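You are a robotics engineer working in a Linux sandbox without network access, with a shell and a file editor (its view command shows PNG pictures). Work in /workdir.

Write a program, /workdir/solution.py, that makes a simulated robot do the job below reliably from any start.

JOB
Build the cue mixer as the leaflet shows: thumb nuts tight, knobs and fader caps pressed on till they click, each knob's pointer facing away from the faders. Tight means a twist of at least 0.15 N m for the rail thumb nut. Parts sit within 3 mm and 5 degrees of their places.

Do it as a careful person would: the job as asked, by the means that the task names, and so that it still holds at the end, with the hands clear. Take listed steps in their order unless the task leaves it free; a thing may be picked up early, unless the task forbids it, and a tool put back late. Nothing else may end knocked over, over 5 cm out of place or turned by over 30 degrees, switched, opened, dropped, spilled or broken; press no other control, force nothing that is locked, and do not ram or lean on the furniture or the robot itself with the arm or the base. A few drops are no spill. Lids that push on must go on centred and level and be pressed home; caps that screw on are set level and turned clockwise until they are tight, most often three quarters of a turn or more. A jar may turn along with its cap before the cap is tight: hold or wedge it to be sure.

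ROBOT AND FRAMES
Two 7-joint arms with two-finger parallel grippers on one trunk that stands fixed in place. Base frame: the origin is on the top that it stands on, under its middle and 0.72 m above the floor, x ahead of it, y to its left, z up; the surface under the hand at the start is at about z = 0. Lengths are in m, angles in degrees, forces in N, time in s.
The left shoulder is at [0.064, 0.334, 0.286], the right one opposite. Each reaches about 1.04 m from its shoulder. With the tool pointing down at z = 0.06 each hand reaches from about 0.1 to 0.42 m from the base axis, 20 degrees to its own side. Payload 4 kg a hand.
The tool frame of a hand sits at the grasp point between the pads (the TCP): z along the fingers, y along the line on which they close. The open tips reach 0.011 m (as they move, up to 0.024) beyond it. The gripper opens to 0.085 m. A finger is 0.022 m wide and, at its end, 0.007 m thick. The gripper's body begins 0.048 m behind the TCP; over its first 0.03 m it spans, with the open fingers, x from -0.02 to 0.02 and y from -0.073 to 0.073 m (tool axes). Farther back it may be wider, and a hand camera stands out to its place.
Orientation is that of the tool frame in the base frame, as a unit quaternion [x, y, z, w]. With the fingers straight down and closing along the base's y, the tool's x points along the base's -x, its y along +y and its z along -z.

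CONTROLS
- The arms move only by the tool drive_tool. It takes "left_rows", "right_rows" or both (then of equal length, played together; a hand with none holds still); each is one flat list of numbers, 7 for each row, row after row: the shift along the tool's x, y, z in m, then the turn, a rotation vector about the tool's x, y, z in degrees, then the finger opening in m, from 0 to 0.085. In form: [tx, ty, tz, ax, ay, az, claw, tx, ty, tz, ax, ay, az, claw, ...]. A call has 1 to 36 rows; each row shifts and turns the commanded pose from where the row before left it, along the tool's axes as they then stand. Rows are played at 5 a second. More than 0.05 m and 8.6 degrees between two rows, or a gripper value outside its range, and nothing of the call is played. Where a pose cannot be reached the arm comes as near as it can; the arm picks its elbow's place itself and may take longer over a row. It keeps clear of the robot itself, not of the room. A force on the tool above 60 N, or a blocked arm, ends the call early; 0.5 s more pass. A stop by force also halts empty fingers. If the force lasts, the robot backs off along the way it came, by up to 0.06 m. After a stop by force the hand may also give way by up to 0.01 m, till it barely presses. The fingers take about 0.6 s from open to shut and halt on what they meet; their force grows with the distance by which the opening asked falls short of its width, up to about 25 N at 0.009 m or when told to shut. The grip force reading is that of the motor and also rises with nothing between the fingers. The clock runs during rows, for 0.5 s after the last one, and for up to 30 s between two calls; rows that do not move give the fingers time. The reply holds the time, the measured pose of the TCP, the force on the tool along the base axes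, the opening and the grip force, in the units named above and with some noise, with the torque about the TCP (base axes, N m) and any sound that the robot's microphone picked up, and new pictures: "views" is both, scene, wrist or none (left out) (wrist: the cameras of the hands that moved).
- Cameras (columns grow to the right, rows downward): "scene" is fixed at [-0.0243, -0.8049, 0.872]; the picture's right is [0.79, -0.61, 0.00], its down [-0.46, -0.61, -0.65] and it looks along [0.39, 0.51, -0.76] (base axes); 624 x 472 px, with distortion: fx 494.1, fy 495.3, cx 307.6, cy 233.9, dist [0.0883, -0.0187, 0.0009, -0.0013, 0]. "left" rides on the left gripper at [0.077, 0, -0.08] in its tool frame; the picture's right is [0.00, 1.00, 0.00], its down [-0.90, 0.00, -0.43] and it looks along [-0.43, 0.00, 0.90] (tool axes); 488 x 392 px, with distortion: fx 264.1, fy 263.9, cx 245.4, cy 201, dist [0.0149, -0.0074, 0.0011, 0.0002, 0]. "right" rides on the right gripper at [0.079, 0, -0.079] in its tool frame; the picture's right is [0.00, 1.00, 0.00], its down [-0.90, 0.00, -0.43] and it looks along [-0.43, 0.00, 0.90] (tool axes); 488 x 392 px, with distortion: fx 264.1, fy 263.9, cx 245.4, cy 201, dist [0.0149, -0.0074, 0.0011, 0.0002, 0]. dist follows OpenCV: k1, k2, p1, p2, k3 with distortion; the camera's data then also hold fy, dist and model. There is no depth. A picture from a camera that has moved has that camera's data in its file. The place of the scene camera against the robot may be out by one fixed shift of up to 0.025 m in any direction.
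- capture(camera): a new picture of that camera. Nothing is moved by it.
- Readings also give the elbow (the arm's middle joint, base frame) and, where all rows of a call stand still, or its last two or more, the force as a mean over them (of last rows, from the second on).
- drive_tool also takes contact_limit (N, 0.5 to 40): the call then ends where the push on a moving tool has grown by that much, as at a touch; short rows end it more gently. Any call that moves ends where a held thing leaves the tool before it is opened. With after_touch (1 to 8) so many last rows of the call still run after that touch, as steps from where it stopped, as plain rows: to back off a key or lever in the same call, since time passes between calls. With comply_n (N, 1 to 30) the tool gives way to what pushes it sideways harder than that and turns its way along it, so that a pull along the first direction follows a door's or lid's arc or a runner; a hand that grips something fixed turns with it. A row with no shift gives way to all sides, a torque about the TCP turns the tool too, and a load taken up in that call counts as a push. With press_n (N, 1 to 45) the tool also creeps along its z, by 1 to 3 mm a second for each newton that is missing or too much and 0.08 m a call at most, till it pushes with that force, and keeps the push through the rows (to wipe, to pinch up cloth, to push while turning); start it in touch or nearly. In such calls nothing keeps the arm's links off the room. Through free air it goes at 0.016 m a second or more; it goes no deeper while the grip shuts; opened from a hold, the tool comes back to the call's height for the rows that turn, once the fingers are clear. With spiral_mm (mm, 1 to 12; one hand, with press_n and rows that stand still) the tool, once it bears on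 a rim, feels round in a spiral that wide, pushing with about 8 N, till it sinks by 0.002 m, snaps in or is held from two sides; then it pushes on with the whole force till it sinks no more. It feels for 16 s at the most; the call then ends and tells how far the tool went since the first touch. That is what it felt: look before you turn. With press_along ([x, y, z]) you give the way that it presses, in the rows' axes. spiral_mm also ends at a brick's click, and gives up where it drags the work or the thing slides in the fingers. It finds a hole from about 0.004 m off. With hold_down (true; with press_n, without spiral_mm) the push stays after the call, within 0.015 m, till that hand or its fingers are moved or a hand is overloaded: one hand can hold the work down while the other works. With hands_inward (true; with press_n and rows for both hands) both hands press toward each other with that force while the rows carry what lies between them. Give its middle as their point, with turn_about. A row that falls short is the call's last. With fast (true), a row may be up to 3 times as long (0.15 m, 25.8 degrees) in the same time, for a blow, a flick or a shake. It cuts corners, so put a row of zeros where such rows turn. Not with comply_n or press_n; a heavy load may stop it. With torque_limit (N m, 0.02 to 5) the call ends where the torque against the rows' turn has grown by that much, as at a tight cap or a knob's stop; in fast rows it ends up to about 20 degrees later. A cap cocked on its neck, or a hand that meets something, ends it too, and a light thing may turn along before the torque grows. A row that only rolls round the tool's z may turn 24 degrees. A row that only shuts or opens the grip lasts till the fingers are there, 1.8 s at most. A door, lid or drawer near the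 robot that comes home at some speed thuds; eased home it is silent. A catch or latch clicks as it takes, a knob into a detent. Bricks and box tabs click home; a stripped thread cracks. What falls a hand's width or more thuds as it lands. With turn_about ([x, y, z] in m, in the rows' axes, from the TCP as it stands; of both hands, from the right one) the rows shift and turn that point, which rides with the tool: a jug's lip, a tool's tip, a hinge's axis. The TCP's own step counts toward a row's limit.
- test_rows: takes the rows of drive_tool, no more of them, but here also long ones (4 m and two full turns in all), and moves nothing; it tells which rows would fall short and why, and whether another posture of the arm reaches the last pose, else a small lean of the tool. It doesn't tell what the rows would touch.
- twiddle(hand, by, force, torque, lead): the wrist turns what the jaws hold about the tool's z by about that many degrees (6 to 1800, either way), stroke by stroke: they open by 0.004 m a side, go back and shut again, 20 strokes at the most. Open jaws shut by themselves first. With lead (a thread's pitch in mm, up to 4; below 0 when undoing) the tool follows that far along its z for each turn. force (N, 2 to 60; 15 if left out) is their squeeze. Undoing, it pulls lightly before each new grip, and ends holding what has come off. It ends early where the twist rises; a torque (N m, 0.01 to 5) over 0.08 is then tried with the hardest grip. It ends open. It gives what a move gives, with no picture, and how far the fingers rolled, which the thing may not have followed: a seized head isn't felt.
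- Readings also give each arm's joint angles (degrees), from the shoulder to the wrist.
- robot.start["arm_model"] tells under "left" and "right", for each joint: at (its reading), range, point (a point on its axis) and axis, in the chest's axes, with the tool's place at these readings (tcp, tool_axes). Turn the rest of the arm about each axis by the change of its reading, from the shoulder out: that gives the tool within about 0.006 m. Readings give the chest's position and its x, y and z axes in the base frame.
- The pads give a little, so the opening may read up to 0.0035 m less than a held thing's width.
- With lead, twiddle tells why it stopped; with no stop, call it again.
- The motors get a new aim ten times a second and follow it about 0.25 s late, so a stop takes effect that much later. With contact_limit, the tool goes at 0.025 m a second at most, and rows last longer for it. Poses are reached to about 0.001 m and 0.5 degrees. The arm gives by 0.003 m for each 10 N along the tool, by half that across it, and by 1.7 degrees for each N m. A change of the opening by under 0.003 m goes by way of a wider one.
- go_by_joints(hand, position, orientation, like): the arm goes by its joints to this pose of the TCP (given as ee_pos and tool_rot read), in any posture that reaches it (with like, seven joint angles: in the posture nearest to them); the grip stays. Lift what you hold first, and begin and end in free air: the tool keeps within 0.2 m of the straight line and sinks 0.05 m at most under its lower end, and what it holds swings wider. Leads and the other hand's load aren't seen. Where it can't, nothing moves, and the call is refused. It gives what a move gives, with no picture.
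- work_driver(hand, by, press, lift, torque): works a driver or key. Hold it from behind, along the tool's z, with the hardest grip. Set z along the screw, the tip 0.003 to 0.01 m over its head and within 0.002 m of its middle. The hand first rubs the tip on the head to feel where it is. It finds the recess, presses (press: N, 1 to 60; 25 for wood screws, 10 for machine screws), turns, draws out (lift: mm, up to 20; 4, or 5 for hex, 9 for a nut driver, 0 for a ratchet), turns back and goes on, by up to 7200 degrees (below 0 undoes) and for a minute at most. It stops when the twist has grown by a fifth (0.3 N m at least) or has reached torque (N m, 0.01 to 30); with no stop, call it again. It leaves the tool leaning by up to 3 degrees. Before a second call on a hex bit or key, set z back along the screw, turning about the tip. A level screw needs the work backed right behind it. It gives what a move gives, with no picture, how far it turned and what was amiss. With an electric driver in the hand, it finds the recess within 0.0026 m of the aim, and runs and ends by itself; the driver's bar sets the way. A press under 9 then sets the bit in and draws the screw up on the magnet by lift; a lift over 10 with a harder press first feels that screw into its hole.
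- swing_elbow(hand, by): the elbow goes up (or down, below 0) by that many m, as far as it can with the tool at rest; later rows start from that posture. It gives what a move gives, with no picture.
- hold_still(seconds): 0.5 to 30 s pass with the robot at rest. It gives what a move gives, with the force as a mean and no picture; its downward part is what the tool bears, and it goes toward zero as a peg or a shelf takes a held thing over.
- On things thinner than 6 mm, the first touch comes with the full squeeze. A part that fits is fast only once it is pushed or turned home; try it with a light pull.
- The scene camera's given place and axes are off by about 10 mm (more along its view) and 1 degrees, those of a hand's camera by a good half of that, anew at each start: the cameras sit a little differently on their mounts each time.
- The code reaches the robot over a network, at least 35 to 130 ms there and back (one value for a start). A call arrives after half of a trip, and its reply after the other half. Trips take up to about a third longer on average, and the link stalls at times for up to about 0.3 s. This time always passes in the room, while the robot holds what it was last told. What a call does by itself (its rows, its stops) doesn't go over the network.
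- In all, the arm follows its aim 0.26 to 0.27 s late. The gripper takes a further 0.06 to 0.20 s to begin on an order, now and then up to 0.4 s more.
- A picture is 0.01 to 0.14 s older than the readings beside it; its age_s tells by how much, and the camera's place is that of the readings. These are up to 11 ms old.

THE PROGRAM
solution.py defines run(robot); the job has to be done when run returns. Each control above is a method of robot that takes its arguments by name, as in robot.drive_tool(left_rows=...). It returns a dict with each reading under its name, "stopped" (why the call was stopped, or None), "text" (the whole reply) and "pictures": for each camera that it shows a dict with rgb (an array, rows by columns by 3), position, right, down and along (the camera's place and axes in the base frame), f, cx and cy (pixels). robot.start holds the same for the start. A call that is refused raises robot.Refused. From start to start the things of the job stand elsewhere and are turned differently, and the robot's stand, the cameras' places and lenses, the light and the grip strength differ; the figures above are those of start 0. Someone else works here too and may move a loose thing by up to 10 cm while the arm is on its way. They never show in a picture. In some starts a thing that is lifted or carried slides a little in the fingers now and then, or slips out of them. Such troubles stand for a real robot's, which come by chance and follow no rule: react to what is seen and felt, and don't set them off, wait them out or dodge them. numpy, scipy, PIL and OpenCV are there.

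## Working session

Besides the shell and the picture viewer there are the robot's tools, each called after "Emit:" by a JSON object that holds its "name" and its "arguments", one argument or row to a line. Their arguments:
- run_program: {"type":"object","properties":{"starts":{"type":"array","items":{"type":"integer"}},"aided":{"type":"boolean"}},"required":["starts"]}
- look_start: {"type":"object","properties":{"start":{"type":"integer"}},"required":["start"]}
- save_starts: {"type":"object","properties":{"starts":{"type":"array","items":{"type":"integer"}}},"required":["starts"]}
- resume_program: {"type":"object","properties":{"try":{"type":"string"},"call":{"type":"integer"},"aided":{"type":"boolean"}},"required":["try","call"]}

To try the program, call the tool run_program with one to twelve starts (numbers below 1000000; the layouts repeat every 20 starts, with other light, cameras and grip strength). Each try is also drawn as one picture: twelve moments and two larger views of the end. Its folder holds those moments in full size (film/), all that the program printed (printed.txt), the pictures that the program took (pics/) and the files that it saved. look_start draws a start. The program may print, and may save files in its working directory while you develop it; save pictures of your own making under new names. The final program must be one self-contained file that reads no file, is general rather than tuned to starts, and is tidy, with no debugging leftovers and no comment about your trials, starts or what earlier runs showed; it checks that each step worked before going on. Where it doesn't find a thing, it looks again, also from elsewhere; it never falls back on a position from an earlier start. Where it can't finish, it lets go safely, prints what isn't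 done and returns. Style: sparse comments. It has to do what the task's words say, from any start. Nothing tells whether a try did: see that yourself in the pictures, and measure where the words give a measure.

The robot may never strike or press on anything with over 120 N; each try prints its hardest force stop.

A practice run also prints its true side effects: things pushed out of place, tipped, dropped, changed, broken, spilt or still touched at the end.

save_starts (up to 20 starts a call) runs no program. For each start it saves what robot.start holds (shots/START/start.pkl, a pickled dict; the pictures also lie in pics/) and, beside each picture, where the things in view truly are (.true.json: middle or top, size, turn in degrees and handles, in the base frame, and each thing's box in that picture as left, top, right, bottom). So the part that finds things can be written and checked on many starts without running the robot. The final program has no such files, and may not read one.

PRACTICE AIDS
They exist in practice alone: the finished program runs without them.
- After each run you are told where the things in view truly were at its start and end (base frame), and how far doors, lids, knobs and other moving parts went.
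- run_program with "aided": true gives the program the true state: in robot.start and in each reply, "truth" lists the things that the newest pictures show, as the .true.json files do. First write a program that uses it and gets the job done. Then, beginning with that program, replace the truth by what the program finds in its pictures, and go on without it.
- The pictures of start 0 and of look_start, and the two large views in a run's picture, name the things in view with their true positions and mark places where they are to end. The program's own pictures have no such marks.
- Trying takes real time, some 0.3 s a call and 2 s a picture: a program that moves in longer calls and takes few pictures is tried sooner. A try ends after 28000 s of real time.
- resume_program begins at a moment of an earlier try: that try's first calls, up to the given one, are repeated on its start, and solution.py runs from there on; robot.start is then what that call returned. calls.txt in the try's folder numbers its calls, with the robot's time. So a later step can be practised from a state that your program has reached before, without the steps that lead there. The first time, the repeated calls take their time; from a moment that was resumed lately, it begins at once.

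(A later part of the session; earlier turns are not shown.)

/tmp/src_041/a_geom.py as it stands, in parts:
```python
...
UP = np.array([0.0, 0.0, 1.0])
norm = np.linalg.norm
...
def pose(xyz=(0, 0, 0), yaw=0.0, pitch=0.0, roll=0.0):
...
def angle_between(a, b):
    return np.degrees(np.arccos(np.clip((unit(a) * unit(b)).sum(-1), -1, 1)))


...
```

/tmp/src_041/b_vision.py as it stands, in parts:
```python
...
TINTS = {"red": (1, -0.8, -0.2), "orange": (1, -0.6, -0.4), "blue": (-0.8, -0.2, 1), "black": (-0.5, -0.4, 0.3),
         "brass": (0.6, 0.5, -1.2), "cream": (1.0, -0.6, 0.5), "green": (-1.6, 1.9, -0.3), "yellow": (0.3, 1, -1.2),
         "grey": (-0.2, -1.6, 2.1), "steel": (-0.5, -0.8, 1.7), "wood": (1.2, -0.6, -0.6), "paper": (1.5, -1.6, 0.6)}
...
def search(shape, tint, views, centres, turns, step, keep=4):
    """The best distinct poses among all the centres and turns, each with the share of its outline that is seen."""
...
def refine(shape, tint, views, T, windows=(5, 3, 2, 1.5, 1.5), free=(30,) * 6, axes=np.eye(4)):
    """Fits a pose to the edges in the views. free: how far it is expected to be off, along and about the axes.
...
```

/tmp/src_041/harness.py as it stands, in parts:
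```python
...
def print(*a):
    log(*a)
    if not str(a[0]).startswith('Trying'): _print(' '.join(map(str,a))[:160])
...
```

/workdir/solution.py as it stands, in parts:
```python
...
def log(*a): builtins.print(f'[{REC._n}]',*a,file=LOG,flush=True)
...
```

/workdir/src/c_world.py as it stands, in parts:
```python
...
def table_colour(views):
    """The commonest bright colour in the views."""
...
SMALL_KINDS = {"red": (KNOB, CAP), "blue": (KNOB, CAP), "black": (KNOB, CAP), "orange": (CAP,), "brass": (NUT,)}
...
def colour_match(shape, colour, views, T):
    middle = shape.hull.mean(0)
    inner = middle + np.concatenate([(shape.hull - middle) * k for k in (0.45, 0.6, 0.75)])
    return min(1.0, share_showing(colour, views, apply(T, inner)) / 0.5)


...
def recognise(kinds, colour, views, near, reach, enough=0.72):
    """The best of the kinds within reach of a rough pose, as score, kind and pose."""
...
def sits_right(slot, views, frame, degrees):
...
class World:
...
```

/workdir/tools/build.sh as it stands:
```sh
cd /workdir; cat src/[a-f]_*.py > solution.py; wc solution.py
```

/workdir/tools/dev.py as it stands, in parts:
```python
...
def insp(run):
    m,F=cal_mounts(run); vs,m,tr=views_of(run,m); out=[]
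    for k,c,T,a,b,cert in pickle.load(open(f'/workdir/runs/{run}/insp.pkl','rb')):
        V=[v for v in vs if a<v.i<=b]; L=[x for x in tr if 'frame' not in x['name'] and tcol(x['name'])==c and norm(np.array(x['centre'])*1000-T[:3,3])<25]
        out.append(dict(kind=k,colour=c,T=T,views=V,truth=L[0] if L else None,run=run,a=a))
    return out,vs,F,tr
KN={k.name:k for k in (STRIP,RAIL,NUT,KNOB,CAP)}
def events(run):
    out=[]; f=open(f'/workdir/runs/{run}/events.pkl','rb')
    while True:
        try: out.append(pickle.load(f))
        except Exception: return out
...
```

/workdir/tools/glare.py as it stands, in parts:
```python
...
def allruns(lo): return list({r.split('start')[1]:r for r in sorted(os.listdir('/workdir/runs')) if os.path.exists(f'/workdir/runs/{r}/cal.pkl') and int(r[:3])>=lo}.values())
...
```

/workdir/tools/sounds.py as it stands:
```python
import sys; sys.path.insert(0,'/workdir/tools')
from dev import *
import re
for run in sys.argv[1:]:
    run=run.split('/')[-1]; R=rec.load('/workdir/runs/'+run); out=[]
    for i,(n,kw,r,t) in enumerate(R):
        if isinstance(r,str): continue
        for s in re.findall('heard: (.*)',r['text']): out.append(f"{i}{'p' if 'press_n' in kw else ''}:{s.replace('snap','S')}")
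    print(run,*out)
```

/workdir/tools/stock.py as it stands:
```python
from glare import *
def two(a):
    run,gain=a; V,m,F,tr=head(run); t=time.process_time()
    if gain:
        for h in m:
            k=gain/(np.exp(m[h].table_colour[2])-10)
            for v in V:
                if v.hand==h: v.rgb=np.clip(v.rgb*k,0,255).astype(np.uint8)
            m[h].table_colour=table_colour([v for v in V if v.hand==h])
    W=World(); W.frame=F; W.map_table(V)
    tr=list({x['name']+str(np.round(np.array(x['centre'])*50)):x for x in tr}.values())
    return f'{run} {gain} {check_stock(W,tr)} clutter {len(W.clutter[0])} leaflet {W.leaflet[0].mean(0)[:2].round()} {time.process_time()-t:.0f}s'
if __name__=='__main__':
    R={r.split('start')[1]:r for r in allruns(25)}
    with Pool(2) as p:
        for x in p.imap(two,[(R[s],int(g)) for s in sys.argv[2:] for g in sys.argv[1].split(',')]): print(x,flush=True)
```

```bash
cd /workdir && cat > tools/bright.py <<'E'
from glare import *
def brighten(vs,m,T):
    for h in m:
        k=T/(np.exp(m[h].table_colour[2])-10)
        for v in vs:
            if v.hand==h: v.rgb=np.clip(v.rgb*np.float32(k),0,255).astype(np.uint8)
        m[h].table_colour=table_colour([v for v in vs if v.hand==h][:8])
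def two(a):
    run,T=a; I,vs,F,tr=insp(run); m={v.hand:v.mount for v in vs}; out=[]; t0=time.process_time()
    if T: brighten(vs,m,T)
    logs=[l for l in open(f'/workdir/runs/{run}/log.txt') if '] inspect' in l]
    lo={}
    for d,l in zip(I,logs):
        if ' True ' not in l: continue
        c=d['colour']; kinds=SMALL_KINDS.get(c,[KN.get(d['kind'])]); s,k,P=recognise(kinds,c,d['views'],d['T'],12 if kinds[0].small else 20)
        old=np.array(l.split('[')[2].split(']')[0].split(),float); ot=int(l.split()[-1]); lo[c]=min(lo.get(c,9),round(float(s),2))
        if k is None or k.name not in l or norm(P[:3,3]-old)>1.6 or abs(angle_between(P[:3,2],UP)-ot)>8 or s<.45: out.append(f"  {l.strip()} -> {s:.2f} {k and k.name} {k and P[:3,3].round()} {k and angle_between(P[:3,2],UP).round()}")
    W=World(); S={str(s):s for s in W.slots}; E=events(run); ls={}
    frames=[(int(l.split(']')[0][1:]),l) for l in open(f'/workdir/runs/{run}/log.txt') if '] mixer' in l]
    for e in E:
        if e['tag']=='sits':
            l=[l for n,l in frames if n<=e['n']][-1]; fr=pose(np.r_[np.array(l.split('[')[2].split(']')[0].split(),float),0],float(l.split()[-1]))
            V=[v for v in vs if v.i<=e['n']][-3:]; s=S[e['slot']]; g=fr@s.T
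            P,q=refine(s.kind.shape,TINTS[s.colour],V,g,(2,2,1.5,1.5),(3,3,3,.3,.3,.3)); cm=colour_match(s.kind.shape,s.colour,V,P); key=s.colour+' '+s.kind.name[-3:]; ls[key]=min(ls.get(key,9),round(float(q*cm),2))
            if not sits_right(s,V,fr,3): out.append(f"  sits {e['n']} {s} was {e['ok']} q {q:.2f} cm {cm:.2f}")
    return '\n'.join([f'{run} {T} {time.process_time()-t0:.0f}s',f'  insp {lo}',f'  sits {ls}']+out)
if __name__=='__main__':
    R={r.split('start')[1]:r for r in allruns(25)}
    with Pool(2) as p:
        for x in p.imap(two,[(R[s.split(':')[0]],int(s.split(':')[1])) for s in sys.argv[1:]]): print(x,flush=True)
E
time timeout 400 python3 tools/bright.py 112:190 97:190 88:190 102:190 113:190 99:190 2>&1 | cut -c1-330
```

```text
041_start112 190 6s
  insp {'cream': 0.7, 'green': 0.8, 'yellow': 0.73, 'grey': 0.7, 'steel': 0.69, 'brass': 0.69, 'red': 0.73, 'blue': 0.73, 'black': 0.67, 'orange': 0.89}
  sits {'cream rip': 0.97, 'green rip': 0.73, 'yellow rip': 0.79, 'grey rip': 0.86, 'steel ail': 0.76, 'brass nut': 0.65, 'red nob': 0.89, 'blue nob': 0.86, 'black nob': 0.93, 'red cap': 0.89, 'blue cap': 0.87, 'black cap': 0.88, 'orange cap': 0.86}
038_start97 190 6s
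  insp {'cream': 0.7, 'green': 0.79, 'yellow': 0.75, 'grey': 0.71, 'steel': 0.67, 'brass': 0.77, 'red': 0.77, 'blue': 0.77, 'black': 0.74, 'orange': 0.79}
  sits {'cream rip': 0.96, 'green rip': 0.67, 'yellow rip': 0.85, 'grey rip': 0.86, 'steel ail': 0.27, 'brass nut': 0.64, 'red nob': 0.91, 'blue nob': 0.8, 'black nob': 0.9, 'red cap': 0.95, 'blue cap': 0.91, 'black cap': 0.95, 'orange cap': 0.87}
  sits 234 steel rail at (0, 82) was False q 0.31 cm 1.00
  sits 240 steel rail at (0, 82) was False q 0.27 cm 1.00
034_start88 190 6s
  insp {'cream': 0.66, 'green': 0.75, 'yellow': 0.83, 'grey': 0.68, 'steel': 0.71, 'brass': 0.74, 'red': 0.71, 'blue': 0.69, 'black': 0.84, 'orange': 0.93}
  sits {'cream rip': 0.95, 'green rip': 0.89, 'yellow rip': 0.9, 'grey rip': 0.84, 'steel ail': 0.79, 'brass nut': 0.62, 'red nob': 0.78, 'blue nob': 0.78, 'black nob': 0.83}
  sits 750 blue knob at (-22, 57) was False q 0.78 cm 1.00
  sits 758 blue knob at (-22, 57) was True q 0.81 cm 1.00
041_start102 190 7s
  insp {'cream': 0.63, 'green': 0.74, 'yellow': 0.78, 'grey': 0.68, 'steel': 0.6, 'brass': 0.72, 'red': 0.74, 'blue': 0.74, 'black': 0.58, 'orange': 0.73}
  sits {'cream rip': 0.94, 'green rip': 0.88, 'yellow rip': 0.82, 'grey rip': 0.91, 'steel ail': 0.86, 'brass nut': 0.66, 'red nob': 0.85, 'blue nob': 0.84, 'black nob': 0.93, 'red cap': 0.94, 'blue cap': 0.83, 'black cap': 0.93, 'orange cap': 0.85}
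041_start113 190 6s
  insp {'cream': 0.68, 'green': 0.76, 'yellow': 0.58, 'grey': 0.76, 'steel': 0.59, 'brass': 0.7, 'red': 0.7, 'blue': 0.77, 'black': 0.85, 'orange': 0.89}
  sits {'cream rip': 0.95, 'green rip': 0.65, 'yellow rip': 0.85, 'grey rip': 0.89, 'steel ail': 0.83, 'brass nut': 0.59, 'red nob': 0.83, 'blue nob': 0.82, 'black nob': 0.87, 'red cap': 0.9, 'blue cap': 0.85, 'black cap': 0.94, 'orange cap': 0.85}
038_start99 190 6s
  insp {'cream': 0.63, 'green': 0.73, 'yellow': 0.63, 'grey': 0.76, 'steel': 0.67, 'brass': 0.57, 'red': 0.73, 'blue': 0.61, 'black': 0.74, 'orange': 0.74}
  sits {'cream rip': 0.93, 'green rip': 0.67, 'yellow rip': 0.91, 'grey rip': 0.89, 'steel ail': 0.76, 'brass nut': 0.62, 'red nob': 0.79, 'blue nob': 0.76, 'black nob': 0.81, 'red cap': 0.92, 'blue cap': 0.85, 'black cap': 0.88, 'orange cap': 0.84}
real	0m21.303s
user	0m38.012s
sys	0m1.045s
```

```bash
cd /workdir && python3 tools/bright.py 122:0 114:102 2>&1 | cut -c1-330; python3 tools/stock.py 200 122 112 116 96 113 115 118 119 89 128 > /tmp/stock_new.txt; cat > tools/stockf.py <<'E'
import re
for l in open('/tmp/stock_new.txt'):
    L=re.findall(r"'([^']*)'",l); keep=[]
    for x in L:
        m=re.search(r'off \[([^\]]*)\]',x)
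        if m:
            e=[float(a) for a in m.group(1).split()]
            if max(map(abs,e[:2]))<9 and 'strip' not in x: continue
        keep.append(x)
    print(l.split()[0],keep,l[l.index('clutter'):].strip())
E
python3 tools/stockf.py; python3 tools/nuts.py runs/041_start1{02,1?,28} | cut -c1-220; python3 tools/sounds.py runs/041_start1{02,1?,28} | cut -c1-200 | head -30
```

```text
041_start122 0 3s
  insp {'cream': 0.64, 'green': 0.78, 'yellow': 0.73, 'grey': 0.76, 'brass': 0.74, 'red': 0.84}
  sits {'cream rip': 0.95, 'green rip': 0.74, 'yellow rip': 0.89, 'grey rip': 0.91}
  [288] inspect cream True strip [363. -23.  24.] 79 -> 0.69 strip [370. -24.  31.] 0.0
  [398] inspect cream True strip [ 241. -351.   29.] 73 -> 0.80 strip [ 244. -336.   34.] 0.0
  [423] inspect cream True strip [ 246. -354.   27.] 77 -> 0.75 strip [ 244. -336.   34.] 0.0
041_start114 102 6s
  insp {'cream': 0.65, 'green': 0.73, 'yellow': 0.7, 'grey': 0.73, 'steel': 0.68, 'brass': 0.59, 'red': 0.78, 'blue': 0.82, 'black': 0.74, 'orange': 0.83}
  sits {'cream rip': 0.97, 'green rip': 0.58, 'yellow rip': 0.93, 'grey rip': 0.87, 'steel ail': 0.82, 'brass nut': 0.63, 'red nob': 0.78, 'blue nob': 0.81, 'black nob': 0.76, 'red cap': 0.88, 'blue cap': 0.88, 'black cap': 0.91, 'orange cap': 0.82}
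041_start122 ['black:5/3', 'orange:0/1', 'brass:3/4', 'rail thumb nut off [183.   5.   1.] dyaw 0 tilt 0/0'] clutter 909 leaflet [ 620. -764.] 5s
041_start112 ['black:4/3'] clutter 455 leaflet [ 596. -175.] 5s
041_start116 ['red:2/3', 'black:6/3', 'master strip off [ 0. -1.  2.] dyaw 8 tilt 80/82', 'vocal knob off [ 13. 122.  -9.] dyaw 0 tilt 0/0'] clutter 605 leaflet [ 554. -703.] 6s
038_start96 ['blue:2/3', 'black:7/3', 'master strip off [1. 0. 3.] dyaw -2 tilt 79/82'] clutter 647 leaflet [ 553. -703.] 5s
041_start113 ['black:6/3', 'brass:5/4'] clutter 735 leaflet [ 834. -267.] 5s
041_start115 ['black:6/3', 'brass:5/4'] clutter 468 leaflet [ 603. -507.] 5s
041_start118 ['brass:5/4'] clutter 566 leaflet [ 596. -123.] 5s
041_start119 ['black:4/3'] clutter 778 leaflet [ 607. -551.] 5s
038_start89 ['red:2/3', 'vocal knob off [40.  5.  0.] dyaw 0 tilt 0/0'] clutter 747 leaflet [ 609. -771.] 5s
041_start128 ['orange:0/1'] clutter 394 leaflet [ 609. -156.] 5s
102 211 l lean22 g[13, 26] F6 221s 204 F1! F0! F0! F79(0.05) F79(0.05) F29 F79(-0.04) F13! n=21
102 292 r lean22 g[15, 25] F7 220s 126 126 126 126! F36! F0! F79(0.01) F80(0.01) F14! n=25
102 383 r lean0 g[14, 24] F6 102s 252 252 253 70! F1! F1! F79(0.03) F79(0.07) F12! n=15
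102 443 r lean0 g[13, 25] F6 104s 252 252 252 71! F1! F0! F79(0.07) F79(0.11) F5! n=15
111 206 l lean1 g[14, 30] F4 103s 252 252 252 77! F1! F1! F79(0.06) F79(0.24) F1! n=15
111 266 l lean8 g[14, 30] F5 212s 138 50! F1! F2! F79(0.10) F79(0.12) F29 F79(0.13) F1! n=24
111 352 l lean0 g[15, 30] F5 103s 252 252 253 74! F1! F1! F79(0.12) F78(0.14) F1! n=15
111 413 r lean0 g[14, 30] F5 124s 138 138 138 F3! F1! F0! F79(0.07) F79(0.13) F0! n=22
112 258 l lean1 g[19, 32] F8 107s 252 252 252 252 81! F1! F0! F39(0.09) F2! n=14
112 317 r lean15 g[21, 32] F5 250s 72 72 72 72 32! F5! F1! F39(0.21) F3! n=35
112 475 l lean0 g[21, 32] F8 104s 252 252 252 252 70! F1! F0! F39(0.17) F13! n=14
112 533 r lean0 g[18, 32] F6 116s 252 252 252 252 F50! F1! F1! F39(0.07) F0! n=14
113 229 l lean6 g[20, 32] F5 192s 132 132 132 132 68! F1! F1! F39(0.14) F0! n=21
113 309 r lean0 g[19, 31] F5 100s 252 252 252 252 59! F0! F1! F39(0.11) F1! n=14
113 382 r lean1 g[19, 31] F6 100s 252 252 252 252 84! F1! F0! F39(0.20) F9! n=14
113 467 r lean0 g[19, 31] F6 104s 252 252 252 252 73! F1! F1! F39(0.09) F1! n=14
114 224 r lean22 g[14, 24] F7 209s 114 114 114 114! F1! F1! F79(0.06) F79(0.03) F0! n=25
114 350 r lean0 g[12, 24] F8 105s 252 252 252 64! F7! F4! F79(0.16) F79(0.17) F1! n=15
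114 460 r lean0 g[12, 24] F4 104s 240 241 240 148! F1! F1! F79(0.02) F79(-0.02) F14! n=15
114 544 r lean2 g[12, 24] F4 104s 252 252 252 59! F1! F1! F79(0.16) F79(0.15) F6! n=15
115 256 r lean0 g[14, 25] F4 100s 252 252 252 62! F2! F1! F79(0.10) F79(0.15) F4! n=15
115 320 l lean8 g[15, 25] F5 175s 234 234 234 210! F1! F1! F79(0.10) F78(0.13) F0! n=15
115 403 r lean0 g[14, 25] F4 105s 253 252 253 F66! F1! F1! F79(0.02) F79(0.05) F1! n=15
115 461 r lean1 g[13, 25] F6 100s 252 252 252 75! F1! F1! F79(0.03) F79(0.09) F1! n=15
116 290 r lean22 g[27, 44] F6 198s 44! F1! F0! F38(0.38) F29 F79(0.09) F29 F79(0.14) F13! n=18
116 370 r lean30 g[28, 44] F9 202s 174 175 174 174 F1! F0! F1! F39(0.15) F15! n=19
116 443 r lean0 g[26, 44] F6 105s 252 252 252 252 51! F1! F0! F39(0.22) F1! n=14
116 511 r lean22 g[26, 44] F6 244s 11! F1! F0! F38(0.26) F29 F79(0.20) F29 F79(0.00) F0! n=29
117 201 l lean0 g[20, 37] F4 105s 216 216 217 217 143! F1! F1! F39(0.16) F1! n=15
117 277 l lean22 g[21, 37] F6 166s 252 252 252 252 79! F0! F1! F39(0.14) F2! n=14
117 336 l lean0 g[18, 37] F4 106s 252 253 252 252 42! F3! F1! F39(0.13) F0! n=14
117 396 l lean1 g[21, 37] F4 98s 253 253 252 252 90! F1! F1! F39(0.16) F1! n=14
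118 218 l lean8 g[13, 25] F4 175s 252 252 252 57! F2! F1! F79(0.04) F79(0.16) F1! n=15
118 282 r lean0 g[12, 25] F4 142s F1! F1! F79(0.02) F79(0.08) F28 F79(0.08) F29 F79(0.01) F0! n=19
118 362 l lean0 g[13, 25] F4 106s 252 252 252 97! F1! F0! F79(0.00) F79(-0.03) F19! n=15
118 424 l lean0 g[13, 25] F5 106s 252 252 252 68! F1! F1! F79(0.10) F79(0.06) F12! n=15
119 268 r lean0 g[18, 30] F6 103s 252 252 252 73! F0! F1! F79(0.00) F79(0.10) F1! n=15
119 327 r lean0 g[18, 30] F6 102s 252 252 252 59! F1! F1! F79(0.18) F79(0.20) F5! n=15
119 397 r lean30 g[18, 30] F8 214s 114 114 114 114 20! F1! F1! F38(0.17) F9! n=25
119 488 r lean0 g[18, 30] F6 118s 193 192 192 31! F1! F0! F79(-0.08) F79(-0.05) F15! n=18
128 240 r lean8 g[14, 30] F5 247s 66 66 66 66 64! F2! F1! F39(0.08) F1! n=37
128 388 r lean8 g[14, 30] F4 194s 144 144 144 56! F2! F1! F79(0.08) F79(0.05) F2! n=21
128 469 l lean0 g[15, 30] F6 104s 252 253 252 82! F1! F1! F79(0.18) F79(0.11) F1! n=15
128 530 r lean0 g[11, 30] F4 116s 252 252 252 252 F60! F2! F3! F38(0.13) F10! n=14
041_start102 515:S 537p:S 575:S 601:S 621:S 697:S 727p:S 748p:S 768p:S 809p:S
041_start111 529:S 558:S 582:S 639:S 660:S 687:S 715p:S 752p:S 774p:S 794p:S
041_start112 606p:S 635:S 668:S 695:S 717:S 738p:S 776p:S 803p:S 852p:S 883p:S
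041_start113 531p:S 557:S 578p:S 607:S 628p:S 655p:S 682p:S 720p:S 740p:S 760p:S
041_start114 619:S 647:S 676p:S 703:S 724p:S 744:S 770p:S 791p:S 811p:S 831p:S
041_start115 534:S 569p:S 594:S 633:S 654p:S 681:S 711p:S 735p:S 766p:S 789p:S
041_start116 631:S 653:S 681:S 712:S 738:S 758:S 812p:S 834p:S 867p:S 911p:S
041_start117 459:S 493:S 522:S 548:S 569p:S 592p:S 620p:S 656p:S 676p:S 696p:S
041_start118 502:S 566:S 586:S 613p:S 634:S 664:S 708p:S 747p:S 782p:S 816p:S
041_start119 568:S 635p:S 660p:S 716:S 751:S 786:S 814p:S 901p:S 925p:S 945p:S
041_start128 625:S 650:S 670:S 698:S 724:S 745:S 794p:S 828p:S 860p:S 892p:S
```

```bash
cd /workdir && bash tools/build.sh && python3 tools/unused.py; python3 tools/smoke.py 027_start65 130 2>&1 | tail -5; head -20 solution.py; grep -n "pickle\|open(\|truth\|Recorder" solution.py; wc -l solution.py; cp solution.py /tmp/solution_042_clean.py; cp -r src /tmp/src_042; ls STOP 2>/dev/null; df -h /workdir | tail -1
```

```text
  2143  13080 106042 solution.py
longest 130
Trying again: the arm fell short: None
Trying again: the grip missed the part
smoke ok
"""Builds the cue mixer with two arms. Lengths are in mm, angles in degrees, poses are 4x4 matrices."""
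import itertools
import re

import cv2
import numpy as np
from scipy import ndimage
from scipy.optimize import least_squares
from scipy.spatial import cKDTree
from scipy.spatial.transform import Rotation

HANDS = ("left", "right")
SIDE = {"left": 1, "right": -1}
UP = np.array([0.0, 0.0, 1.0])
norm = np.linalg.norm


# ---------------------------------------------------------------- geometry

def pose(xyz=(0, 0, 0), yaw=0.0, pitch=0.0, roll=0.0):
2143 solution.py
/dev/vda        252G   15G   67G  19% /
```

Emit:
{"name": "run_program", "arguments": {
  "starts": [140,142,149,151,152,153,154,155,156,157,158,159],
  "aided": false
}}

```text
start 140: the program ran to its end; ended at 2330 s after 866 calls; force stops 0; side effects: none; picture: runs/042_start140/film.png
truly, at the start (base frame, m): mixer frame middle [0.533, -0.091, 0.03], turned -79.0 degrees; vocal strip middle [0.248, -0.058, 0.022], turned 1.0 degrees; guitar strip middle [0.346, 0.391, 0.027], turned 14.0 degrees; drum strip middle [0.319, 0.159, 0.031], turned -91.0 degrees; master strip middle [0.37, 0.244, 0.031], turned -90.0 degrees; clamp rail middle [0.434, -0.405, 0.021], turned -90.0 degrees; clamp rail middle [0.474, -0.405, 0.021], turned -90.0 degrees; rail thumb nut middle [0.205, -0.522, 0.008], turned -59.0 degrees; rail thumb nut middle [0.242, -0.594, 0.008], turned -49.0 degrees; rail thumb nut middle [0.359, -0.432, 0.017], turned 103.0 degrees; rail thumb nut middle [0.193, -0.462, 0.008], turned -55.0 degrees; vocal knob middle [0.52, -0.277, 0.009], turned -90.0 degrees; guitar knob middle [0.319, -0.12, 0.009], turned 49.0 degrees; drum knob middle [0.159, -0.361, 0.009], turned -49.0 degrees; vocal knob middle [0.322, -0.302, 0.018], turned -25.0 degrees; guitar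 knob middle [0.143, -0.263, 0.009], turned -107.0 degrees
truly, at the end (base frame, m): mixer frame middle [0.533, -0.09, 0.03], turned -79.0 degrees; vocal strip middle [0.521, -0.026, 0.034], turned -79.0 degrees; guitar strip middle [0.529, -0.069, 0.034], turned -79.0 degrees; drum strip middle [0.537, -0.112, 0.034], turned -79.0 degrees; master strip middle [0.545, -0.155, 0.034], turned -79.0 degrees; clamp rail middle [0.452, -0.105, 0.045], turned -79.0 degrees; clamp rail middle [0.614, -0.075, 0.045], turned -79.0 degrees; rail thumb nut middle [0.633, -0.177, 0.057], turned -12.0 degrees; rail thumb nut middle [0.472, -0.208, 0.057], turned -15.0 degrees; rail thumb nut middle [0.594, 0.027, 0.057], turned 128.0 degrees; rail thumb nut middle [0.433, -0.004, 0.057], turned 2.0 degrees; vocal knob middle [0.577, -0.015, 0.052], turned -79.0 degrees; guitar knob middle [0.551, -0.065, 0.052], turned -78.0 degrees; drum knob middle [0.593, -0.102, 0.052], turned -80.0 degrees; vocal knob middle [0.543, -0.022, 0.052], turned -79.0 degrees; guitar knob middle [0.585, -0.058, 0.052], turned -80.0 degrees
Trying again: the thumb nut slipped out
The mixer is built.

start 142: the program ran to its end; ended at 2149 s after 816 calls; force stops 0; side effects: none; picture: runs/042_start142/film.png
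truly, at the start (base frame, m): mixer frame middle [0.31, -0.336, 0.03], turned 0.0 degrees; vocal strip middle [0.37, -0.024, 0.031], turned -90.0 degrees; guitar strip middle [0.282, 0.218, 0.022], turned 141.0 degrees; drum strip middle [0.589, -0.284, 0.022], turned 114.0 degrees; master strip middle [0.294, -0.119, 0.031], turned -76.0 degrees; clamp rail middle [0.434, -0.605, 0.021], turned -90.0 degrees; clamp rail middle [0.474, -0.605, 0.021], turned -90.0 degrees; rail thumb nut middle [0.242, -0.467, 0.008], turned 80.0 degrees; rail thumb nut middle [0.335, -0.834, 0.008], turned -89.0 degrees; rail thumb nut middle [0.141, -0.749, 0.008], turned -54.0 degrees; rail thumb nut middle [0.323, -0.746, 0.008], turned -92.0 degrees; vocal knob middle [0.286, -0.641, 0.018], turned 100.0 degrees; guitar knob middle [0.179, -0.588, 0.009], turned -40.0 degrees; drum knob middle [0.327, -0.454, 0.009], turned 16.0 degrees; vocal knob middle [0.287, -0.496, 0.018], turned -146.0 degrees; guitar knob middle [0.515, -0.381, 0.009], turned -77.0 degrees
truly, at the end (base frame, m): mixer frame middle [0.309, -0.336, 0.03], turned 0.0 degrees; vocal strip middle [0.243, -0.335, 0.034], turned 0.0 degrees; guitar strip middle [0.287, -0.336, 0.034], turned 0.0 degrees; drum strip middle [0.331, -0.336, 0.034], turned 0.0 degrees; master strip middle [0.375, -0.336, 0.034], turned 0.0 degrees; clamp rail middle [0.31, -0.254, 0.045], turned 0.0 degrees; clamp rail middle [0.309, -0.418, 0.045], turned 0.0 degrees; rail thumb nut middle [0.206, -0.254, 0.057], turned 133.0 degrees; rail thumb nut middle [0.414, -0.255, 0.057], turned -42.0 degrees; rail thumb nut middle [0.413, -0.419, 0.057], turned -13.0 degrees; rail thumb nut middle [0.205, -0.418, 0.057], turned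 -74.0 degrees; vocal knob middle [0.243, -0.313, 0.052], turned -1.0 degrees; guitar knob middle [0.287, -0.314, 0.052], turned -1.0 degrees; drum knob middle [0.331, -0.314, 0.052], turned -1.0 degrees; vocal knob middle [0.243, -0.278, 0.052], turned 0.0 degrees; guitar knob middle [0.287, -0.279, 0.052], turned 0.0 degrees
Trying again: the fingers did not get down to the part
Trying again: the fingers did not get down to the part
The mixer is built.

start 149: the program ran to its end; ended at 2084 s after 776 calls; force stops 0; side effects: none; picture: runs/042_start149/film.png
truly, at the start (base frame, m): mixer frame middle [0.418, -0.285, 0.03], turned 177.0 degrees; vocal strip middle [0.281, -0.03, 0.031], turned 68.0 degrees; guitar strip middle [0.562, -0.07, 0.022], turned 26.0 degrees; drum strip middle [0.304, -0.142, 0.026], turned 89.0 degrees; master strip middle [0.388, 0.234, 0.022], turned -78.0 degrees; clamp rail middle [0.434, -0.605, 0.021], turned -90.0 degrees; clamp rail middle [0.474, -0.605, 0.021], turned -90.0 degrees; rail thumb nut middle [0.131, -0.42, 0.008], turned 98.0 degrees; rail thumb nut middle [0.197, -0.421, 0.008], turned 60.0 degrees; rail thumb nut middle [0.327, -0.446, 0.008], turned -107.0 degrees; rail thumb nut middle [0.208, -0.672, 0.008], turned -113.0 degrees; vocal knob middle [0.288, -0.601, 0.018], turned 133.0 degrees; guitar knob middle [0.3, -0.654, 0.018], turned 5.0 degrees; drum knob middle [0.256, -0.842, 0.009], turned -143.0 degrees; vocal knob middle [0.353, -0.772, 0.009], turned -12.0 degrees; guitar knob middle [0.518, -0.466, 0.009], turned 38.0 degrees
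truly, at the end (base frame, m): mixer frame middle [0.417, -0.285, 0.03], turned 177.0 degrees; vocal strip middle [0.483, -0.288, 0.034], turned 177.0 degrees; guitar strip middle [0.44, -0.286, 0.034], turned 177.0 degrees; drum strip middle [0.395, -0.284, 0.034], turned 177.0 degrees; master strip middle [0.352, -0.282, 0.034], turned 177.0 degrees; clamp rail middle [0.413, -0.367, 0.045], turned -3.0 degrees; clamp rail middle [0.422, -0.203, 0.045], turned -3.0 degrees; rail thumb nut middle [0.31, -0.362, 0.057], turned 119.0 degrees; rail thumb nut middle [0.525, -0.208, 0.057], turned 74.0 degrees; rail thumb nut middle [0.517, -0.372, 0.057], turned -85.0 degrees; rail thumb nut middle [0.317, -0.198, 0.057], turned -49.0 degrees; vocal knob middle [0.482, -0.309, 0.052], turned 177.0 degrees; guitar knob middle [0.439, -0.308, 0.052], turned 177.0 degrees; drum knob middle [0.394, -0.306, 0.052], turned 178.0 degrees; vocal knob middle [0.48, -0.344, 0.052], turned 178.0 degrees; guitar knob middle [0.437, -0.343, 0.052], turned 177.0 degrees
Trying again: the strip slipped out
Trying again: the grip missed the part
The mixer is built.

start 151: the program ran to its end; ended at 1904 s after 755 calls; force stops 0; side effects: none; picture: runs/042_start151/film.png
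truly, at the start (base frame, m): mixer frame middle [0.304, 0.296, 0.03], turned -112.0 degrees; vocal strip middle [0.446, 0.586, 0.031], turned -76.0 degrees; guitar strip middle [0.462, 0.695, 0.031], turned -101.0 degrees; drum strip middle [0.487, 0.509, 0.029], turned 90.0 degrees; master strip middle [0.314, 0.835, 0.022], turned 63.0 degrees; clamp rail middle [0.434, -0.005, 0.021], turned -90.0 degrees; clamp rail middle [0.474, -0.005, 0.021], turned -90.0 degrees; rail thumb nut middle [0.355, -0.236, 0.008], turned -102.0 degrees; rail thumb nut middle [0.202, 0.053, 0.008], turned -48.0 degrees; rail thumb nut middle [0.262, -0.162, 0.008], turned 131.0 degrees; rail thumb nut middle [0.375, -0.104, 0.017], turned 159.0 degrees; vocal knob middle [0.585, 0.278, 0.009], turned 86.0 degrees; guitar knob middle [0.461, -0.222, 0.009], turned 178.0 degrees; drum knob middle [0.444, -0.17, 0.009], turned 8.0 degrees; vocal knob middle [0.57, 0.225, 0.009], turned 57.0 degrees; guitar knob middle [0.555, 0.329, 0.009], turned -1.0 degrees
truly, at the end (base frame, m): mixer frame middle [0.304, 0.296, 0.03], turned -112.0 degrees; vocal strip middle [0.328, 0.357, 0.034], turned -112.0 degrees; guitar strip middle [0.313, 0.317, 0.034], turned -111.0 degrees; drum strip middle [0.296, 0.276, 0.034], turned -112.0 degrees; master strip middle [0.279, 0.235, 0.034], turned -111.0 degrees; clamp rail middle [0.38, 0.267, 0.045], turned -112.0 degrees; clamp rail middle [0.228, 0.327, 0.045], turned -111.0 degrees; rail thumb nut middle [0.342, 0.169, 0.057], turned -90.0 degrees; rail thumb nut middle [0.418, 0.363, 0.057], turned -7.0 degrees; rail thumb nut middle [0.189, 0.23, 0.057], turned 141.0 degrees; rail thumb nut middle [0.266, 0.423, 0.057], turned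 -144.0 degrees; vocal knob middle [0.348, 0.349, 0.052], turned -112.0 degrees; guitar knob middle [0.333, 0.309, 0.052], turned -113.0 degrees; drum knob middle [0.317, 0.268, 0.052], turned -112.0 degrees; vocal knob middle [0.381, 0.337, 0.052], turned -111.0 degrees; guitar knob middle [0.366, 0.296, 0.052], turned -112.0 degrees
The mixer is built.

start 152: the program ran to its end; ended at 2080 s after 817 calls; force stops 0; side effects: none; picture: runs/042_start152/film.png
truly, at the start (base frame, m): mixer frame middle [0.328, 0.3, 0.03], turned -90.0 degrees; vocal strip middle [0.37, 0.576, 0.031], turned -90.0 degrees; guitar strip middle [0.363, 0.775, 0.028], turned 144.0 degrees; drum strip middle [0.333, 0.496, 0.031], turned -93.0 degrees; master strip middle [0.37, 0.644, 0.031], turned -90.0 degrees; clamp rail middle [0.434, -0.005, 0.021], turned -90.0 degrees; clamp rail middle [0.474, -0.005, 0.021], turned -90.0 degrees; rail thumb nut middle [0.257, -0.11, 0.017], turned 29.0 degrees; rail thumb nut middle [0.173, 0.041, 0.008], turned 82.0 degrees; rail thumb nut middle [0.331, -0.088, 0.017], turned 159.0 degrees; rail thumb nut middle [0.445, -0.192, 0.008], turned 91.0 degrees; vocal knob middle [0.313, 0.139, 0.009], turned -44.0 degrees; guitar knob middle [0.225, 0.131, 0.009], turned 156.0 degrees; drum knob middle [0.267, -0.17, 0.009], turned 158.0 degrees; vocal knob middle [0.485, 0.408, 0.009], turned 5.0 degrees; guitar knob middle [0.382, 0.144, 0.009], turned -76.0 degrees
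truly, at the end (base frame, m): mixer frame middle [0.327, 0.3, 0.03], turned -90.0 degrees; vocal strip middle [0.327, 0.366, 0.034], turned -90.0 degrees; guitar strip middle [0.328, 0.322, 0.034], turned -90.0 degrees; drum strip middle [0.327, 0.278, 0.034], turned -90.0 degrees; master strip middle [0.328, 0.234, 0.034], turned -90.0 degrees; clamp rail middle [0.409, 0.301, 0.045], turned -89.0 degrees; clamp rail middle [0.245, 0.299, 0.045], turned -90.0 degrees; rail thumb nut middle [0.41, 0.196, 0.057], turned 47.0 degrees; rail thumb nut middle [0.409, 0.404, 0.057], turned 154.0 degrees; rail thumb nut middle [0.245, 0.404, 0.057], turned -120.0 degrees; rail thumb nut middle [0.246, 0.196, 0.057], turned 132.0 degrees; vocal knob middle [0.349, 0.366, 0.052], turned -90.0 degrees; guitar knob middle [0.385, 0.322, 0.052], turned -90.0 degrees; drum knob middle [0.384, 0.278, 0.052], turned -89.0 degrees; vocal knob middle [0.384, 0.366, 0.052], turned -90.0 degrees; guitar knob middle [0.35, 0.322, 0.052], turned -89.0 degrees
The mixer is built.

start 153: the program ran to its end; ended at 2070 s after 823 calls; force stops 0; side effects: none; picture: runs/042_start153/film.png
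truly, at the start (base frame, m): mixer frame middle [0.307, -0.227, 0.03], turned 52.0 degrees; vocal strip middle [0.208, 0.032, 0.031], turned -45.0 degrees; guitar strip middle [0.112, 0.151, 0.031], turned 119.0 degrees; drum strip middle [0.23, -0.029, 0.031], turned 135.0 degrees; master strip middle [0.16, 0.081, 0.031], turned -45.0 degrees; clamp rail middle [0.664, -0.333, 0.021], turned -45.0 degrees; clamp rail middle [0.692, -0.305, 0.021], turned -45.0 degrees; rail thumb nut middle [0.642, -0.16, 0.008], turned 65.0 degrees; rail thumb nut middle [0.603, -0.546, 0.009], turned 62.0 degrees; rail thumb nut middle [0.725, -0.47, 0.008], turned 159.0 degrees; rail thumb nut middle [0.448, -0.35, 0.011], turned 46.0 degrees; vocal knob middle [0.464, -0.55, 0.009], turned -30.0 degrees; guitar knob middle [0.401, 0.025, 0.009], turned 176.0 degrees; drum knob middle [0.665, -0.431, 0.018], turned 120.0 degrees; vocal knob middle [0.702, -0.556, 0.009], turned 132.0 degrees; guitar knob middle [0.474, -0.49, 0.009], turned -115.0 degrees
truly, at the end (base frame, m): mixer frame middle [0.337, -0.227, 0.03], turned 51.0 degrees; vocal strip middle [0.296, -0.278, 0.034], turned 51.0 degrees; guitar strip middle [0.323, -0.243, 0.034], turned 51.0 degrees; drum strip middle [0.351, -0.209, 0.034], turned 51.0 degrees; master strip middle [0.379, -0.175, 0.034], turned 51.0 degrees; clamp rail middle [0.273, -0.175, 0.045], turned 51.0 degrees; clamp rail middle [0.401, -0.278, 0.045], turned 51.0 degrees; rail thumb nut middle [0.208, -0.256, 0.057], turned 161.0 degrees; rail thumb nut middle [0.335, -0.359, 0.057], turned 66.0 degrees; rail thumb nut middle [0.338, -0.094, 0.057], turned -173.0 degrees; rail thumb nut middle [0.466, -0.197, 0.057], turned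 -169.0 degrees; vocal knob middle [0.251, -0.242, 0.052], turned 51.0 degrees; guitar knob middle [0.279, -0.207, 0.052], turned 51.0 degrees; drum knob middle [0.333, -0.195, 0.052], turned 51.0 degrees; vocal knob middle [0.279, -0.264, 0.052], turned 50.0 degrees; guitar knob middle [0.306, -0.229, 0.052], turned 52.0 degrees
Trying again: the strip slipped out
Trying again: the fader cap slipped out
The mixer is built.

start 154: the program ran to its end; ended at 1762 s after 717 calls; force stops 0; side effects: none; picture: runs/042_start154/film.png
truly, at the start (base frame, m): mixer frame middle [0.316, -0.262, 0.03], turned 67.0 degrees; vocal strip middle [0.211, 0.028, 0.031], turned -42.0 degrees; guitar strip middle [0.048, 0.161, 0.027], turned -77.0 degrees; drum strip middle [0.391, 0.037, 0.028], turned 90.0 degrees; master strip middle [0.147, 0.066, 0.031], turned 139.0 degrees; clamp rail middle [0.664, -0.333, 0.021], turned -45.0 degrees; clamp rail middle [0.692, -0.305, 0.021], turned -45.0 degrees; rail thumb nut middle [0.508, -0.408, 0.017], turned -11.0 degrees; rail thumb nut middle [0.455, -0.485, 0.008], turned 168.0 degrees; rail thumb nut middle [0.416, -0.429, 0.008], turned -58.0 degrees; rail thumb nut middle [0.672, -0.626, 0.008], turned 18.0 degrees; vocal knob middle [0.586, -0.078, 0.009], turned 0.0 degrees; guitar knob middle [0.703, -0.492, 0.009], turned -44.0 degrees; drum knob middle [0.763, -0.474, 0.009], turned 55.0 degrees; vocal knob middle [0.618, -0.61, 0.009], turned -26.0 degrees; guitar knob middle [0.519, -0.049, 0.009], turned -88.0 degrees
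truly, at the end (base frame, m): mixer frame middle [0.344, -0.254, 0.03], turned 66.0 degrees; vocal strip middle [0.317, -0.314, 0.034], turned 66.0 degrees; guitar strip middle [0.335, -0.274, 0.034], turned 66.0 degrees; drum strip middle [0.352, -0.233, 0.034], turned 67.0 degrees; master strip middle [0.37, -0.193, 0.034], turned 67.0 degrees; clamp rail middle [0.268, -0.22, 0.045], turned 66.0 degrees; clamp rail middle [0.419, -0.287, 0.045], turned -114.0 degrees; rail thumb nut middle [0.377, -0.382, 0.057], turned -31.0 degrees; rail thumb nut middle [0.31, -0.126, 0.057], turned -156.0 degrees; rail thumb nut middle [0.227, -0.316, 0.057], turned -123.0 degrees; rail thumb nut middle [0.46, -0.191, 0.057], turned 48.0 degrees; vocal knob middle [0.265, -0.291, 0.052], turned 67.0 degrees; guitar knob middle [0.315, -0.265, 0.052], turned 66.0 degrees; drum knob middle [0.332, -0.225, 0.052], turned 68.0 degrees; vocal knob middle [0.297, -0.305, 0.052], turned 67.0 degrees; guitar knob middle [0.283, -0.251, 0.052], turned 65.0 degrees
The mixer is built.

start 155: the program ran to its end; ended at 1995 s after 752 calls; force stops 0; side effects: none; picture: runs/042_start155/film.png
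truly, at the start (base frame, m): mixer frame middle [0.264, -0.089, 0.03], turned -15.0 degrees; vocal strip middle [0.383, 0.195, 0.031], turned -99.0 degrees; guitar strip middle [0.365, 0.414, 0.027], turned -141.0 degrees; drum strip middle [0.553, -0.045, 0.022], turned -14.0 degrees; master strip middle [0.35, 0.273, 0.031], turned -101.0 degrees; clamp rail middle [0.434, -0.405, 0.021], turned -90.0 degrees; clamp rail middle [0.474, -0.405, 0.021], turned -90.0 degrees; rail thumb nut middle [0.406, -0.593, 0.008], turned -71.0 degrees; rail thumb nut middle [0.274, -0.561, 0.008], turned -63.0 degrees; rail thumb nut middle [0.188, -0.417, 0.008], turned -16.0 degrees; rail thumb nut middle [0.292, -0.449, 0.017], turned 148.0 degrees; vocal knob middle [0.462, -0.143, 0.009], turned 39.0 degrees; guitar knob middle [0.541, -0.188, 0.009], turned 102.0 degrees; drum knob middle [0.234, -0.251, 0.009], turned -79.0 degrees; vocal knob middle [0.161, -0.252, 0.009], turned 89.0 degrees; guitar knob middle [0.262, -0.49, 0.018], turned -137.0 degrees
truly, at the end (base frame, m): mixer frame middle [0.262, -0.09, 0.03], turned -15.0 degrees; vocal strip middle [0.199, -0.072, 0.034], turned -15.0 degrees; guitar strip middle [0.241, -0.084, 0.034], turned -15.0 degrees; drum strip middle [0.284, -0.095, 0.034], turned -15.0 degrees; master strip middle [0.326, -0.107, 0.034], turned -15.0 degrees; clamp rail middle [0.285, -0.011, 0.045], turned -15.0 degrees; clamp rail middle [0.242, -0.169, 0.045], turned -15.0 degrees; rail thumb nut middle [0.341, -0.196, 0.057], turned -35.0 degrees; rail thumb nut middle [0.384, -0.038, 0.057], turned 14.0 degrees; rail thumb nut middle [0.141, -0.142, 0.057], turned -53.0 degrees; rail thumb nut middle [0.183, 0.017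, 0.057], turned -145.0 degrees; vocal knob middle [0.204, -0.051, 0.052], turned -15.0 degrees; guitar knob middle [0.256, -0.029, 0.052], turned -15.0 degrees; drum knob middle [0.299, -0.04, 0.052], turned -14.0 degrees; vocal knob middle [0.214, -0.017, 0.052], turned -15.0 degrees; guitar knob middle [0.247, -0.063, 0.052], turned -14.0 degrees
Trying again: the grip missed the part
The mixer is built.

start 156: the program ran to its end; ended at 2330 s after 873 calls; force stops 0; side effects: none; picture: runs/042_start156/film.png
truly, at the start (base frame, m): mixer frame middle [0.268, -0.239, 0.03], turned -86.0 degrees; vocal strip middle [0.508, -0.236, 0.022], turned -45.0 degrees; guitar strip middle [0.327, 0.231, 0.028], turned -46.0 degrees; drum strip middle [0.382, -0.049, 0.031], turned 88.0 degrees; clamp rail middle [0.384, -0.555, 0.021], turned -90.0 degrees; clamp rail middle [0.424, -0.555, 0.021], turned -90.0 degrees; rail thumb nut middle [0.315, -0.58, 0.017], turned -142.0 degrees; rail thumb nut middle [0.391, -0.725, 0.008], turned -82.0 degrees; rail thumb nut middle [0.116, -0.481, 0.008], turned -147.0 degrees; rail thumb nut middle [0.139, -0.424, 0.008], turned -49.0 degrees; vocal knob middle [0.261, -0.805, 0.009], turned -165.0 degrees; guitar knob middle [0.459, -0.398, 0.009], turned 172.0 degrees; drum knob middle [0.218, -0.517, 0.018], turned 144.0 degrees; vocal knob middle [0.263, -0.538, 0.018], turned -20.0 degrees; guitar knob middle [0.28, -0.643, 0.018], turned -15.0 degrees; drum knob middle [0.099, -0.7, 0.009], turned 37.0 degrees
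truly, at the end (base frame, m): mixer frame middle [0.298, -0.239, 0.03], turned -86.0 degrees; vocal strip middle [0.294, -0.173, 0.034], turned -86.0 degrees; guitar strip middle [0.296, -0.217, 0.034], turned -87.0 degrees; drum strip middle [0.299, -0.261, 0.034], turned -87.0 degrees; master strip middle [0.302, -0.305, 0.034], turned -87.0 degrees; clamp rail middle [0.38, -0.234, 0.045], turned -87.0 degrees; clamp rail middle [0.216, -0.244, 0.045], turned -87.0 degrees; rail thumb nut middle [0.386, -0.337, 0.057], turned -130.0 degrees; rail thumb nut middle [0.222, -0.347, 0.057], turned -50.0 degrees; rail thumb nut middle [0.373, -0.13, 0.057], turned -60.0 degrees; rail thumb nut middle [0.209, -0.14, 0.057], turned 61.0 degrees; vocal knob middle [0.351, -0.17, 0.052], turned -87.0 degrees; guitar knob middle [0.353, -0.213, 0.052], turned -86.0 degrees; drum knob middle [0.356, -0.258, 0.052], turned -86.0 degrees; vocal knob middle [0.316, -0.172, 0.052], turned -86.0 degrees; guitar knob middle [0.318, -0.215, 0.052], turned -86.0 degrees
The mixer is built.

start 157: the program ran to its end; ended at 2016 s after 803 calls; force stops 0; side effects: none; picture: runs/042_start157/film.png
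truly, at the start (base frame, m): mixer frame middle [0.577, 0.312, 0.03], turned -89.0 degrees; vocal strip middle [0.37, 0.587, 0.031], turned -89.0 degrees; guitar strip middle [0.263, 0.703, 0.031], turned 91.0 degrees; drum strip middle [0.372, 0.519, 0.031], turned -89.0 degrees; master strip middle [0.252, 0.422, 0.022], turned -103.0 degrees; clamp rail middle [0.434, -0.005, 0.021], turned -90.0 degrees; clamp rail middle [0.474, -0.005, 0.021], turned -90.0 degrees; rail thumb nut middle [0.349, -0.112, 0.017], turned 74.0 degrees; rail thumb nut middle [0.278, -0.25, 0.008], turned -53.0 degrees; rail thumb nut middle [0.541, 0.146, 0.008], turned 146.0 degrees; vocal knob middle [0.361, 0.143, 0.009], turned -82.0 degrees; guitar knob middle [0.193, 0.012, 0.009], turned 164.0 degrees; drum knob middle [0.294, -0.131, 0.018], turned 90.0 degrees; vocal knob middle [0.395, 0.184, 0.009], turned -137.0 degrees; guitar knob middle [0.281, 0.248, 0.009], turned 60.0 degrees; drum knob middle [0.186, -0.228, 0.009], turned -42.0 degrees
truly, at the end (base frame, m): mixer frame middle [0.576, 0.312, 0.03], turned -89.0 degrees; vocal strip middle [0.575, 0.378, 0.034], turned -88.0 degrees; guitar strip middle [0.576, 0.334, 0.034], turned -89.0 degrees; drum strip middle [0.577, 0.29, 0.034], turned -89.0 degrees; master strip middle [0.578, 0.246, 0.034], turned -89.0 degrees; clamp rail middle [0.495, 0.309, 0.045], turned -89.0 degrees; clamp rail middle [0.658, 0.313, 0.045], turned -89.0 degrees; rail thumb nut middle [0.492, 0.414, 0.057], turned 106.0 degrees; rail thumb nut middle [0.661, 0.21, 0.057], turned -153.0 degrees; rail thumb nut middle [0.497, 0.206, 0.057], turned -21.0 degrees; rail thumb nut middle [0.656, 0.418, 0.057], turned -140.0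 degrees; vocal knob middle [0.597, 0.378, 0.052], turned -89.0 degrees; guitar knob middle [0.598, 0.334, 0.052], turned -89.0 degrees; drum knob middle [0.599, 0.29, 0.052], turned -87.0 degrees; vocal knob middle [0.632, 0.379, 0.052], turned -91.0 degrees; guitar knob middle [0.633, 0.335, 0.052], turned -89.0 degrees
Trying again: the grip missed the part
Trying again: the rail slipped out
The mixer is built.

start 158: the program ran to its end; ended at 2082 s after 806 calls; force stops 0; side effects: none; picture: runs/042_start158/film.png
truly, at the start (base frame, m): mixer frame middle [0.46, 0.342, 0.03], turned -4.0 degrees; vocal strip middle [0.393, 0.723, 0.031], turned 82.0 degrees; guitar strip middle [0.23, 0.833, 0.022], turned 102.0 degrees; drum strip middle [0.248, 0.41, 0.022], turned -160.0 degrees; master strip middle [0.483, 0.583, 0.029], turned -44.0 degrees; clamp rail middle [0.434, -0.005, 0.021], turned -90.0 degrees; clamp rail middle [0.474, -0.005, 0.021], turned -90.0 degrees; rail thumb nut middle [0.453, 0.197, 0.008], turned -89.0 degrees; rail thumb nut middle [0.465, -0.175, 0.008], turned 18.0 degrees; rail thumb nut middle [0.288, 0.219, 0.008], turned -177.0 degrees; rail thumb nut middle [0.383, -0.192, 0.008], turned -124.0 degrees; vocal knob middle [0.209, 0.146, 0.009], turned -45.0 degrees; guitar knob middle [0.281, -0.092, 0.018], turned 12.0 degrees; drum knob middle [0.471, 0.136, 0.009], turned 61.0 degrees; guitar knob middle [0.225, -0.038, 0.009], turned -97.0 degrees; drum knob middle [0.165, 0.274, 0.009], turned -106.0 degrees
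truly, at the end (base frame, m): mixer frame middle [0.46, 0.342, 0.03], turned -4.0 degrees; vocal strip middle [0.395, 0.346, 0.034], turned -4.0 degrees; guitar strip middle [0.438, 0.343, 0.034], turned -4.0 degrees; drum strip middle [0.482, 0.341, 0.034], turned -4.0 degrees; master strip middle [0.527, 0.337, 0.034], turned -4.0 degrees; clamp rail middle [0.466, 0.423, 0.045], turned -4.0 degrees; clamp rail middle [0.455, 0.26, 0.045], turned -4.0 degrees; rail thumb nut middle [0.351, 0.267, 0.057], turned -93.0 degrees; rail thumb nut middle [0.57, 0.416, 0.057], turned 72.0 degrees; rail thumb nut middle [0.362, 0.43, 0.057], turned -168.0 degrees; rail thumb nut middle [0.559, 0.253, 0.057], turned -105.0 degrees; vocal knob middle [0.398, 0.403, 0.052], turned -5.0 degrees; guitar knob middle [0.44, 0.365, 0.052], turned -3.0 degrees; drum knob middle [0.486, 0.397, 0.052], turned -2.0 degrees; vocal knob middle [0.396, 0.368, 0.052], turned -5.0 degrees; guitar knob middle [0.442, 0.4, 0.052], turned -5.0 degrees
The mixer is built.

start 159: the program ran to its end; ended at 2284 s after 869 calls; force stops 0; side effects: none; picture: runs/042_start159/film.png
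truly, at the start (base frame, m): mixer frame middle [0.217, -0.135, 0.03], turned 179.0 degrees; vocal strip middle [0.533, -0.069, 0.022], turned 86.0 degrees; guitar strip middle [0.445, 0.401, 0.022], turned -79.0 degrees; drum strip middle [0.26, 0.157, 0.03], turned -90.0 degrees; master strip middle [0.37, 0.244, 0.031], turned -90.0 degrees; clamp rail middle [0.434, -0.405, 0.021], turned -90.0 degrees; clamp rail middle [0.474, -0.405, 0.021], turned -90.0 degrees; rail thumb nut middle [0.184, -0.557, 0.008], turned 114.0 degrees; rail thumb nut middle [0.459, -0.57, 0.008], turned -95.0 degrees; rail thumb nut middle [0.341, -0.586, 0.008], turned 3.0 degrees; rail thumb nut middle [0.24, -0.468, 0.009], turned 35.0 degrees; vocal knob middle [0.134, -0.37, 0.009], turned 149.0 degrees; guitar knob middle [0.222, -0.308, 0.009], turned -87.0 degrees; drum knob middle [0.406, -0.169, 0.009], turned 84.0 degrees; vocal knob middle [0.197, -0.419, 0.009], turned -93.0 degrees; guitar knob middle [0.287, -0.426, 0.018], turned -93.0 degrees
truly, at the end (base frame, m): mixer frame middle [0.24, -0.117, 0.03], turned 179.0 degrees; vocal strip middle [0.307, -0.118, 0.034], turned 179.0 degrees; guitar strip middle [0.263, -0.118, 0.034], turned 179.0 degrees; drum strip middle [0.219, -0.117, 0.034], turned 179.0 degrees; master strip middle [0.174, -0.116, 0.034], turned 179.0 degrees; clamp rail middle [0.24, -0.199, 0.045], turned 0.0 degrees; clamp rail middle [0.242, -0.035, 0.045], turned -1.0 degrees; rail thumb nut middle [0.345, -0.037, 0.057], turned -153.0 degrees; rail thumb nut middle [0.135, -0.198, 0.057], turned 15.0 degrees; rail thumb nut middle [0.138, -0.034, 0.057], turned 84.0 degrees; rail thumb nut middle [0.343, -0.201, 0.057], turned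 81.0 degrees; vocal knob middle [0.306, -0.14, 0.052], turned 180.0 degrees; guitar knob middle [0.262, -0.14, 0.052], turned 179.0 degrees; drum knob middle [0.218, -0.174, 0.052], turned 179.0 degrees; vocal knob middle [0.306, -0.175, 0.052], turned 179.0 degrees; guitar knob middle [0.262, -0.175, 0.052], turned 178.0 degrees
Trying again: the knob slipped out
The mixer is built.
```

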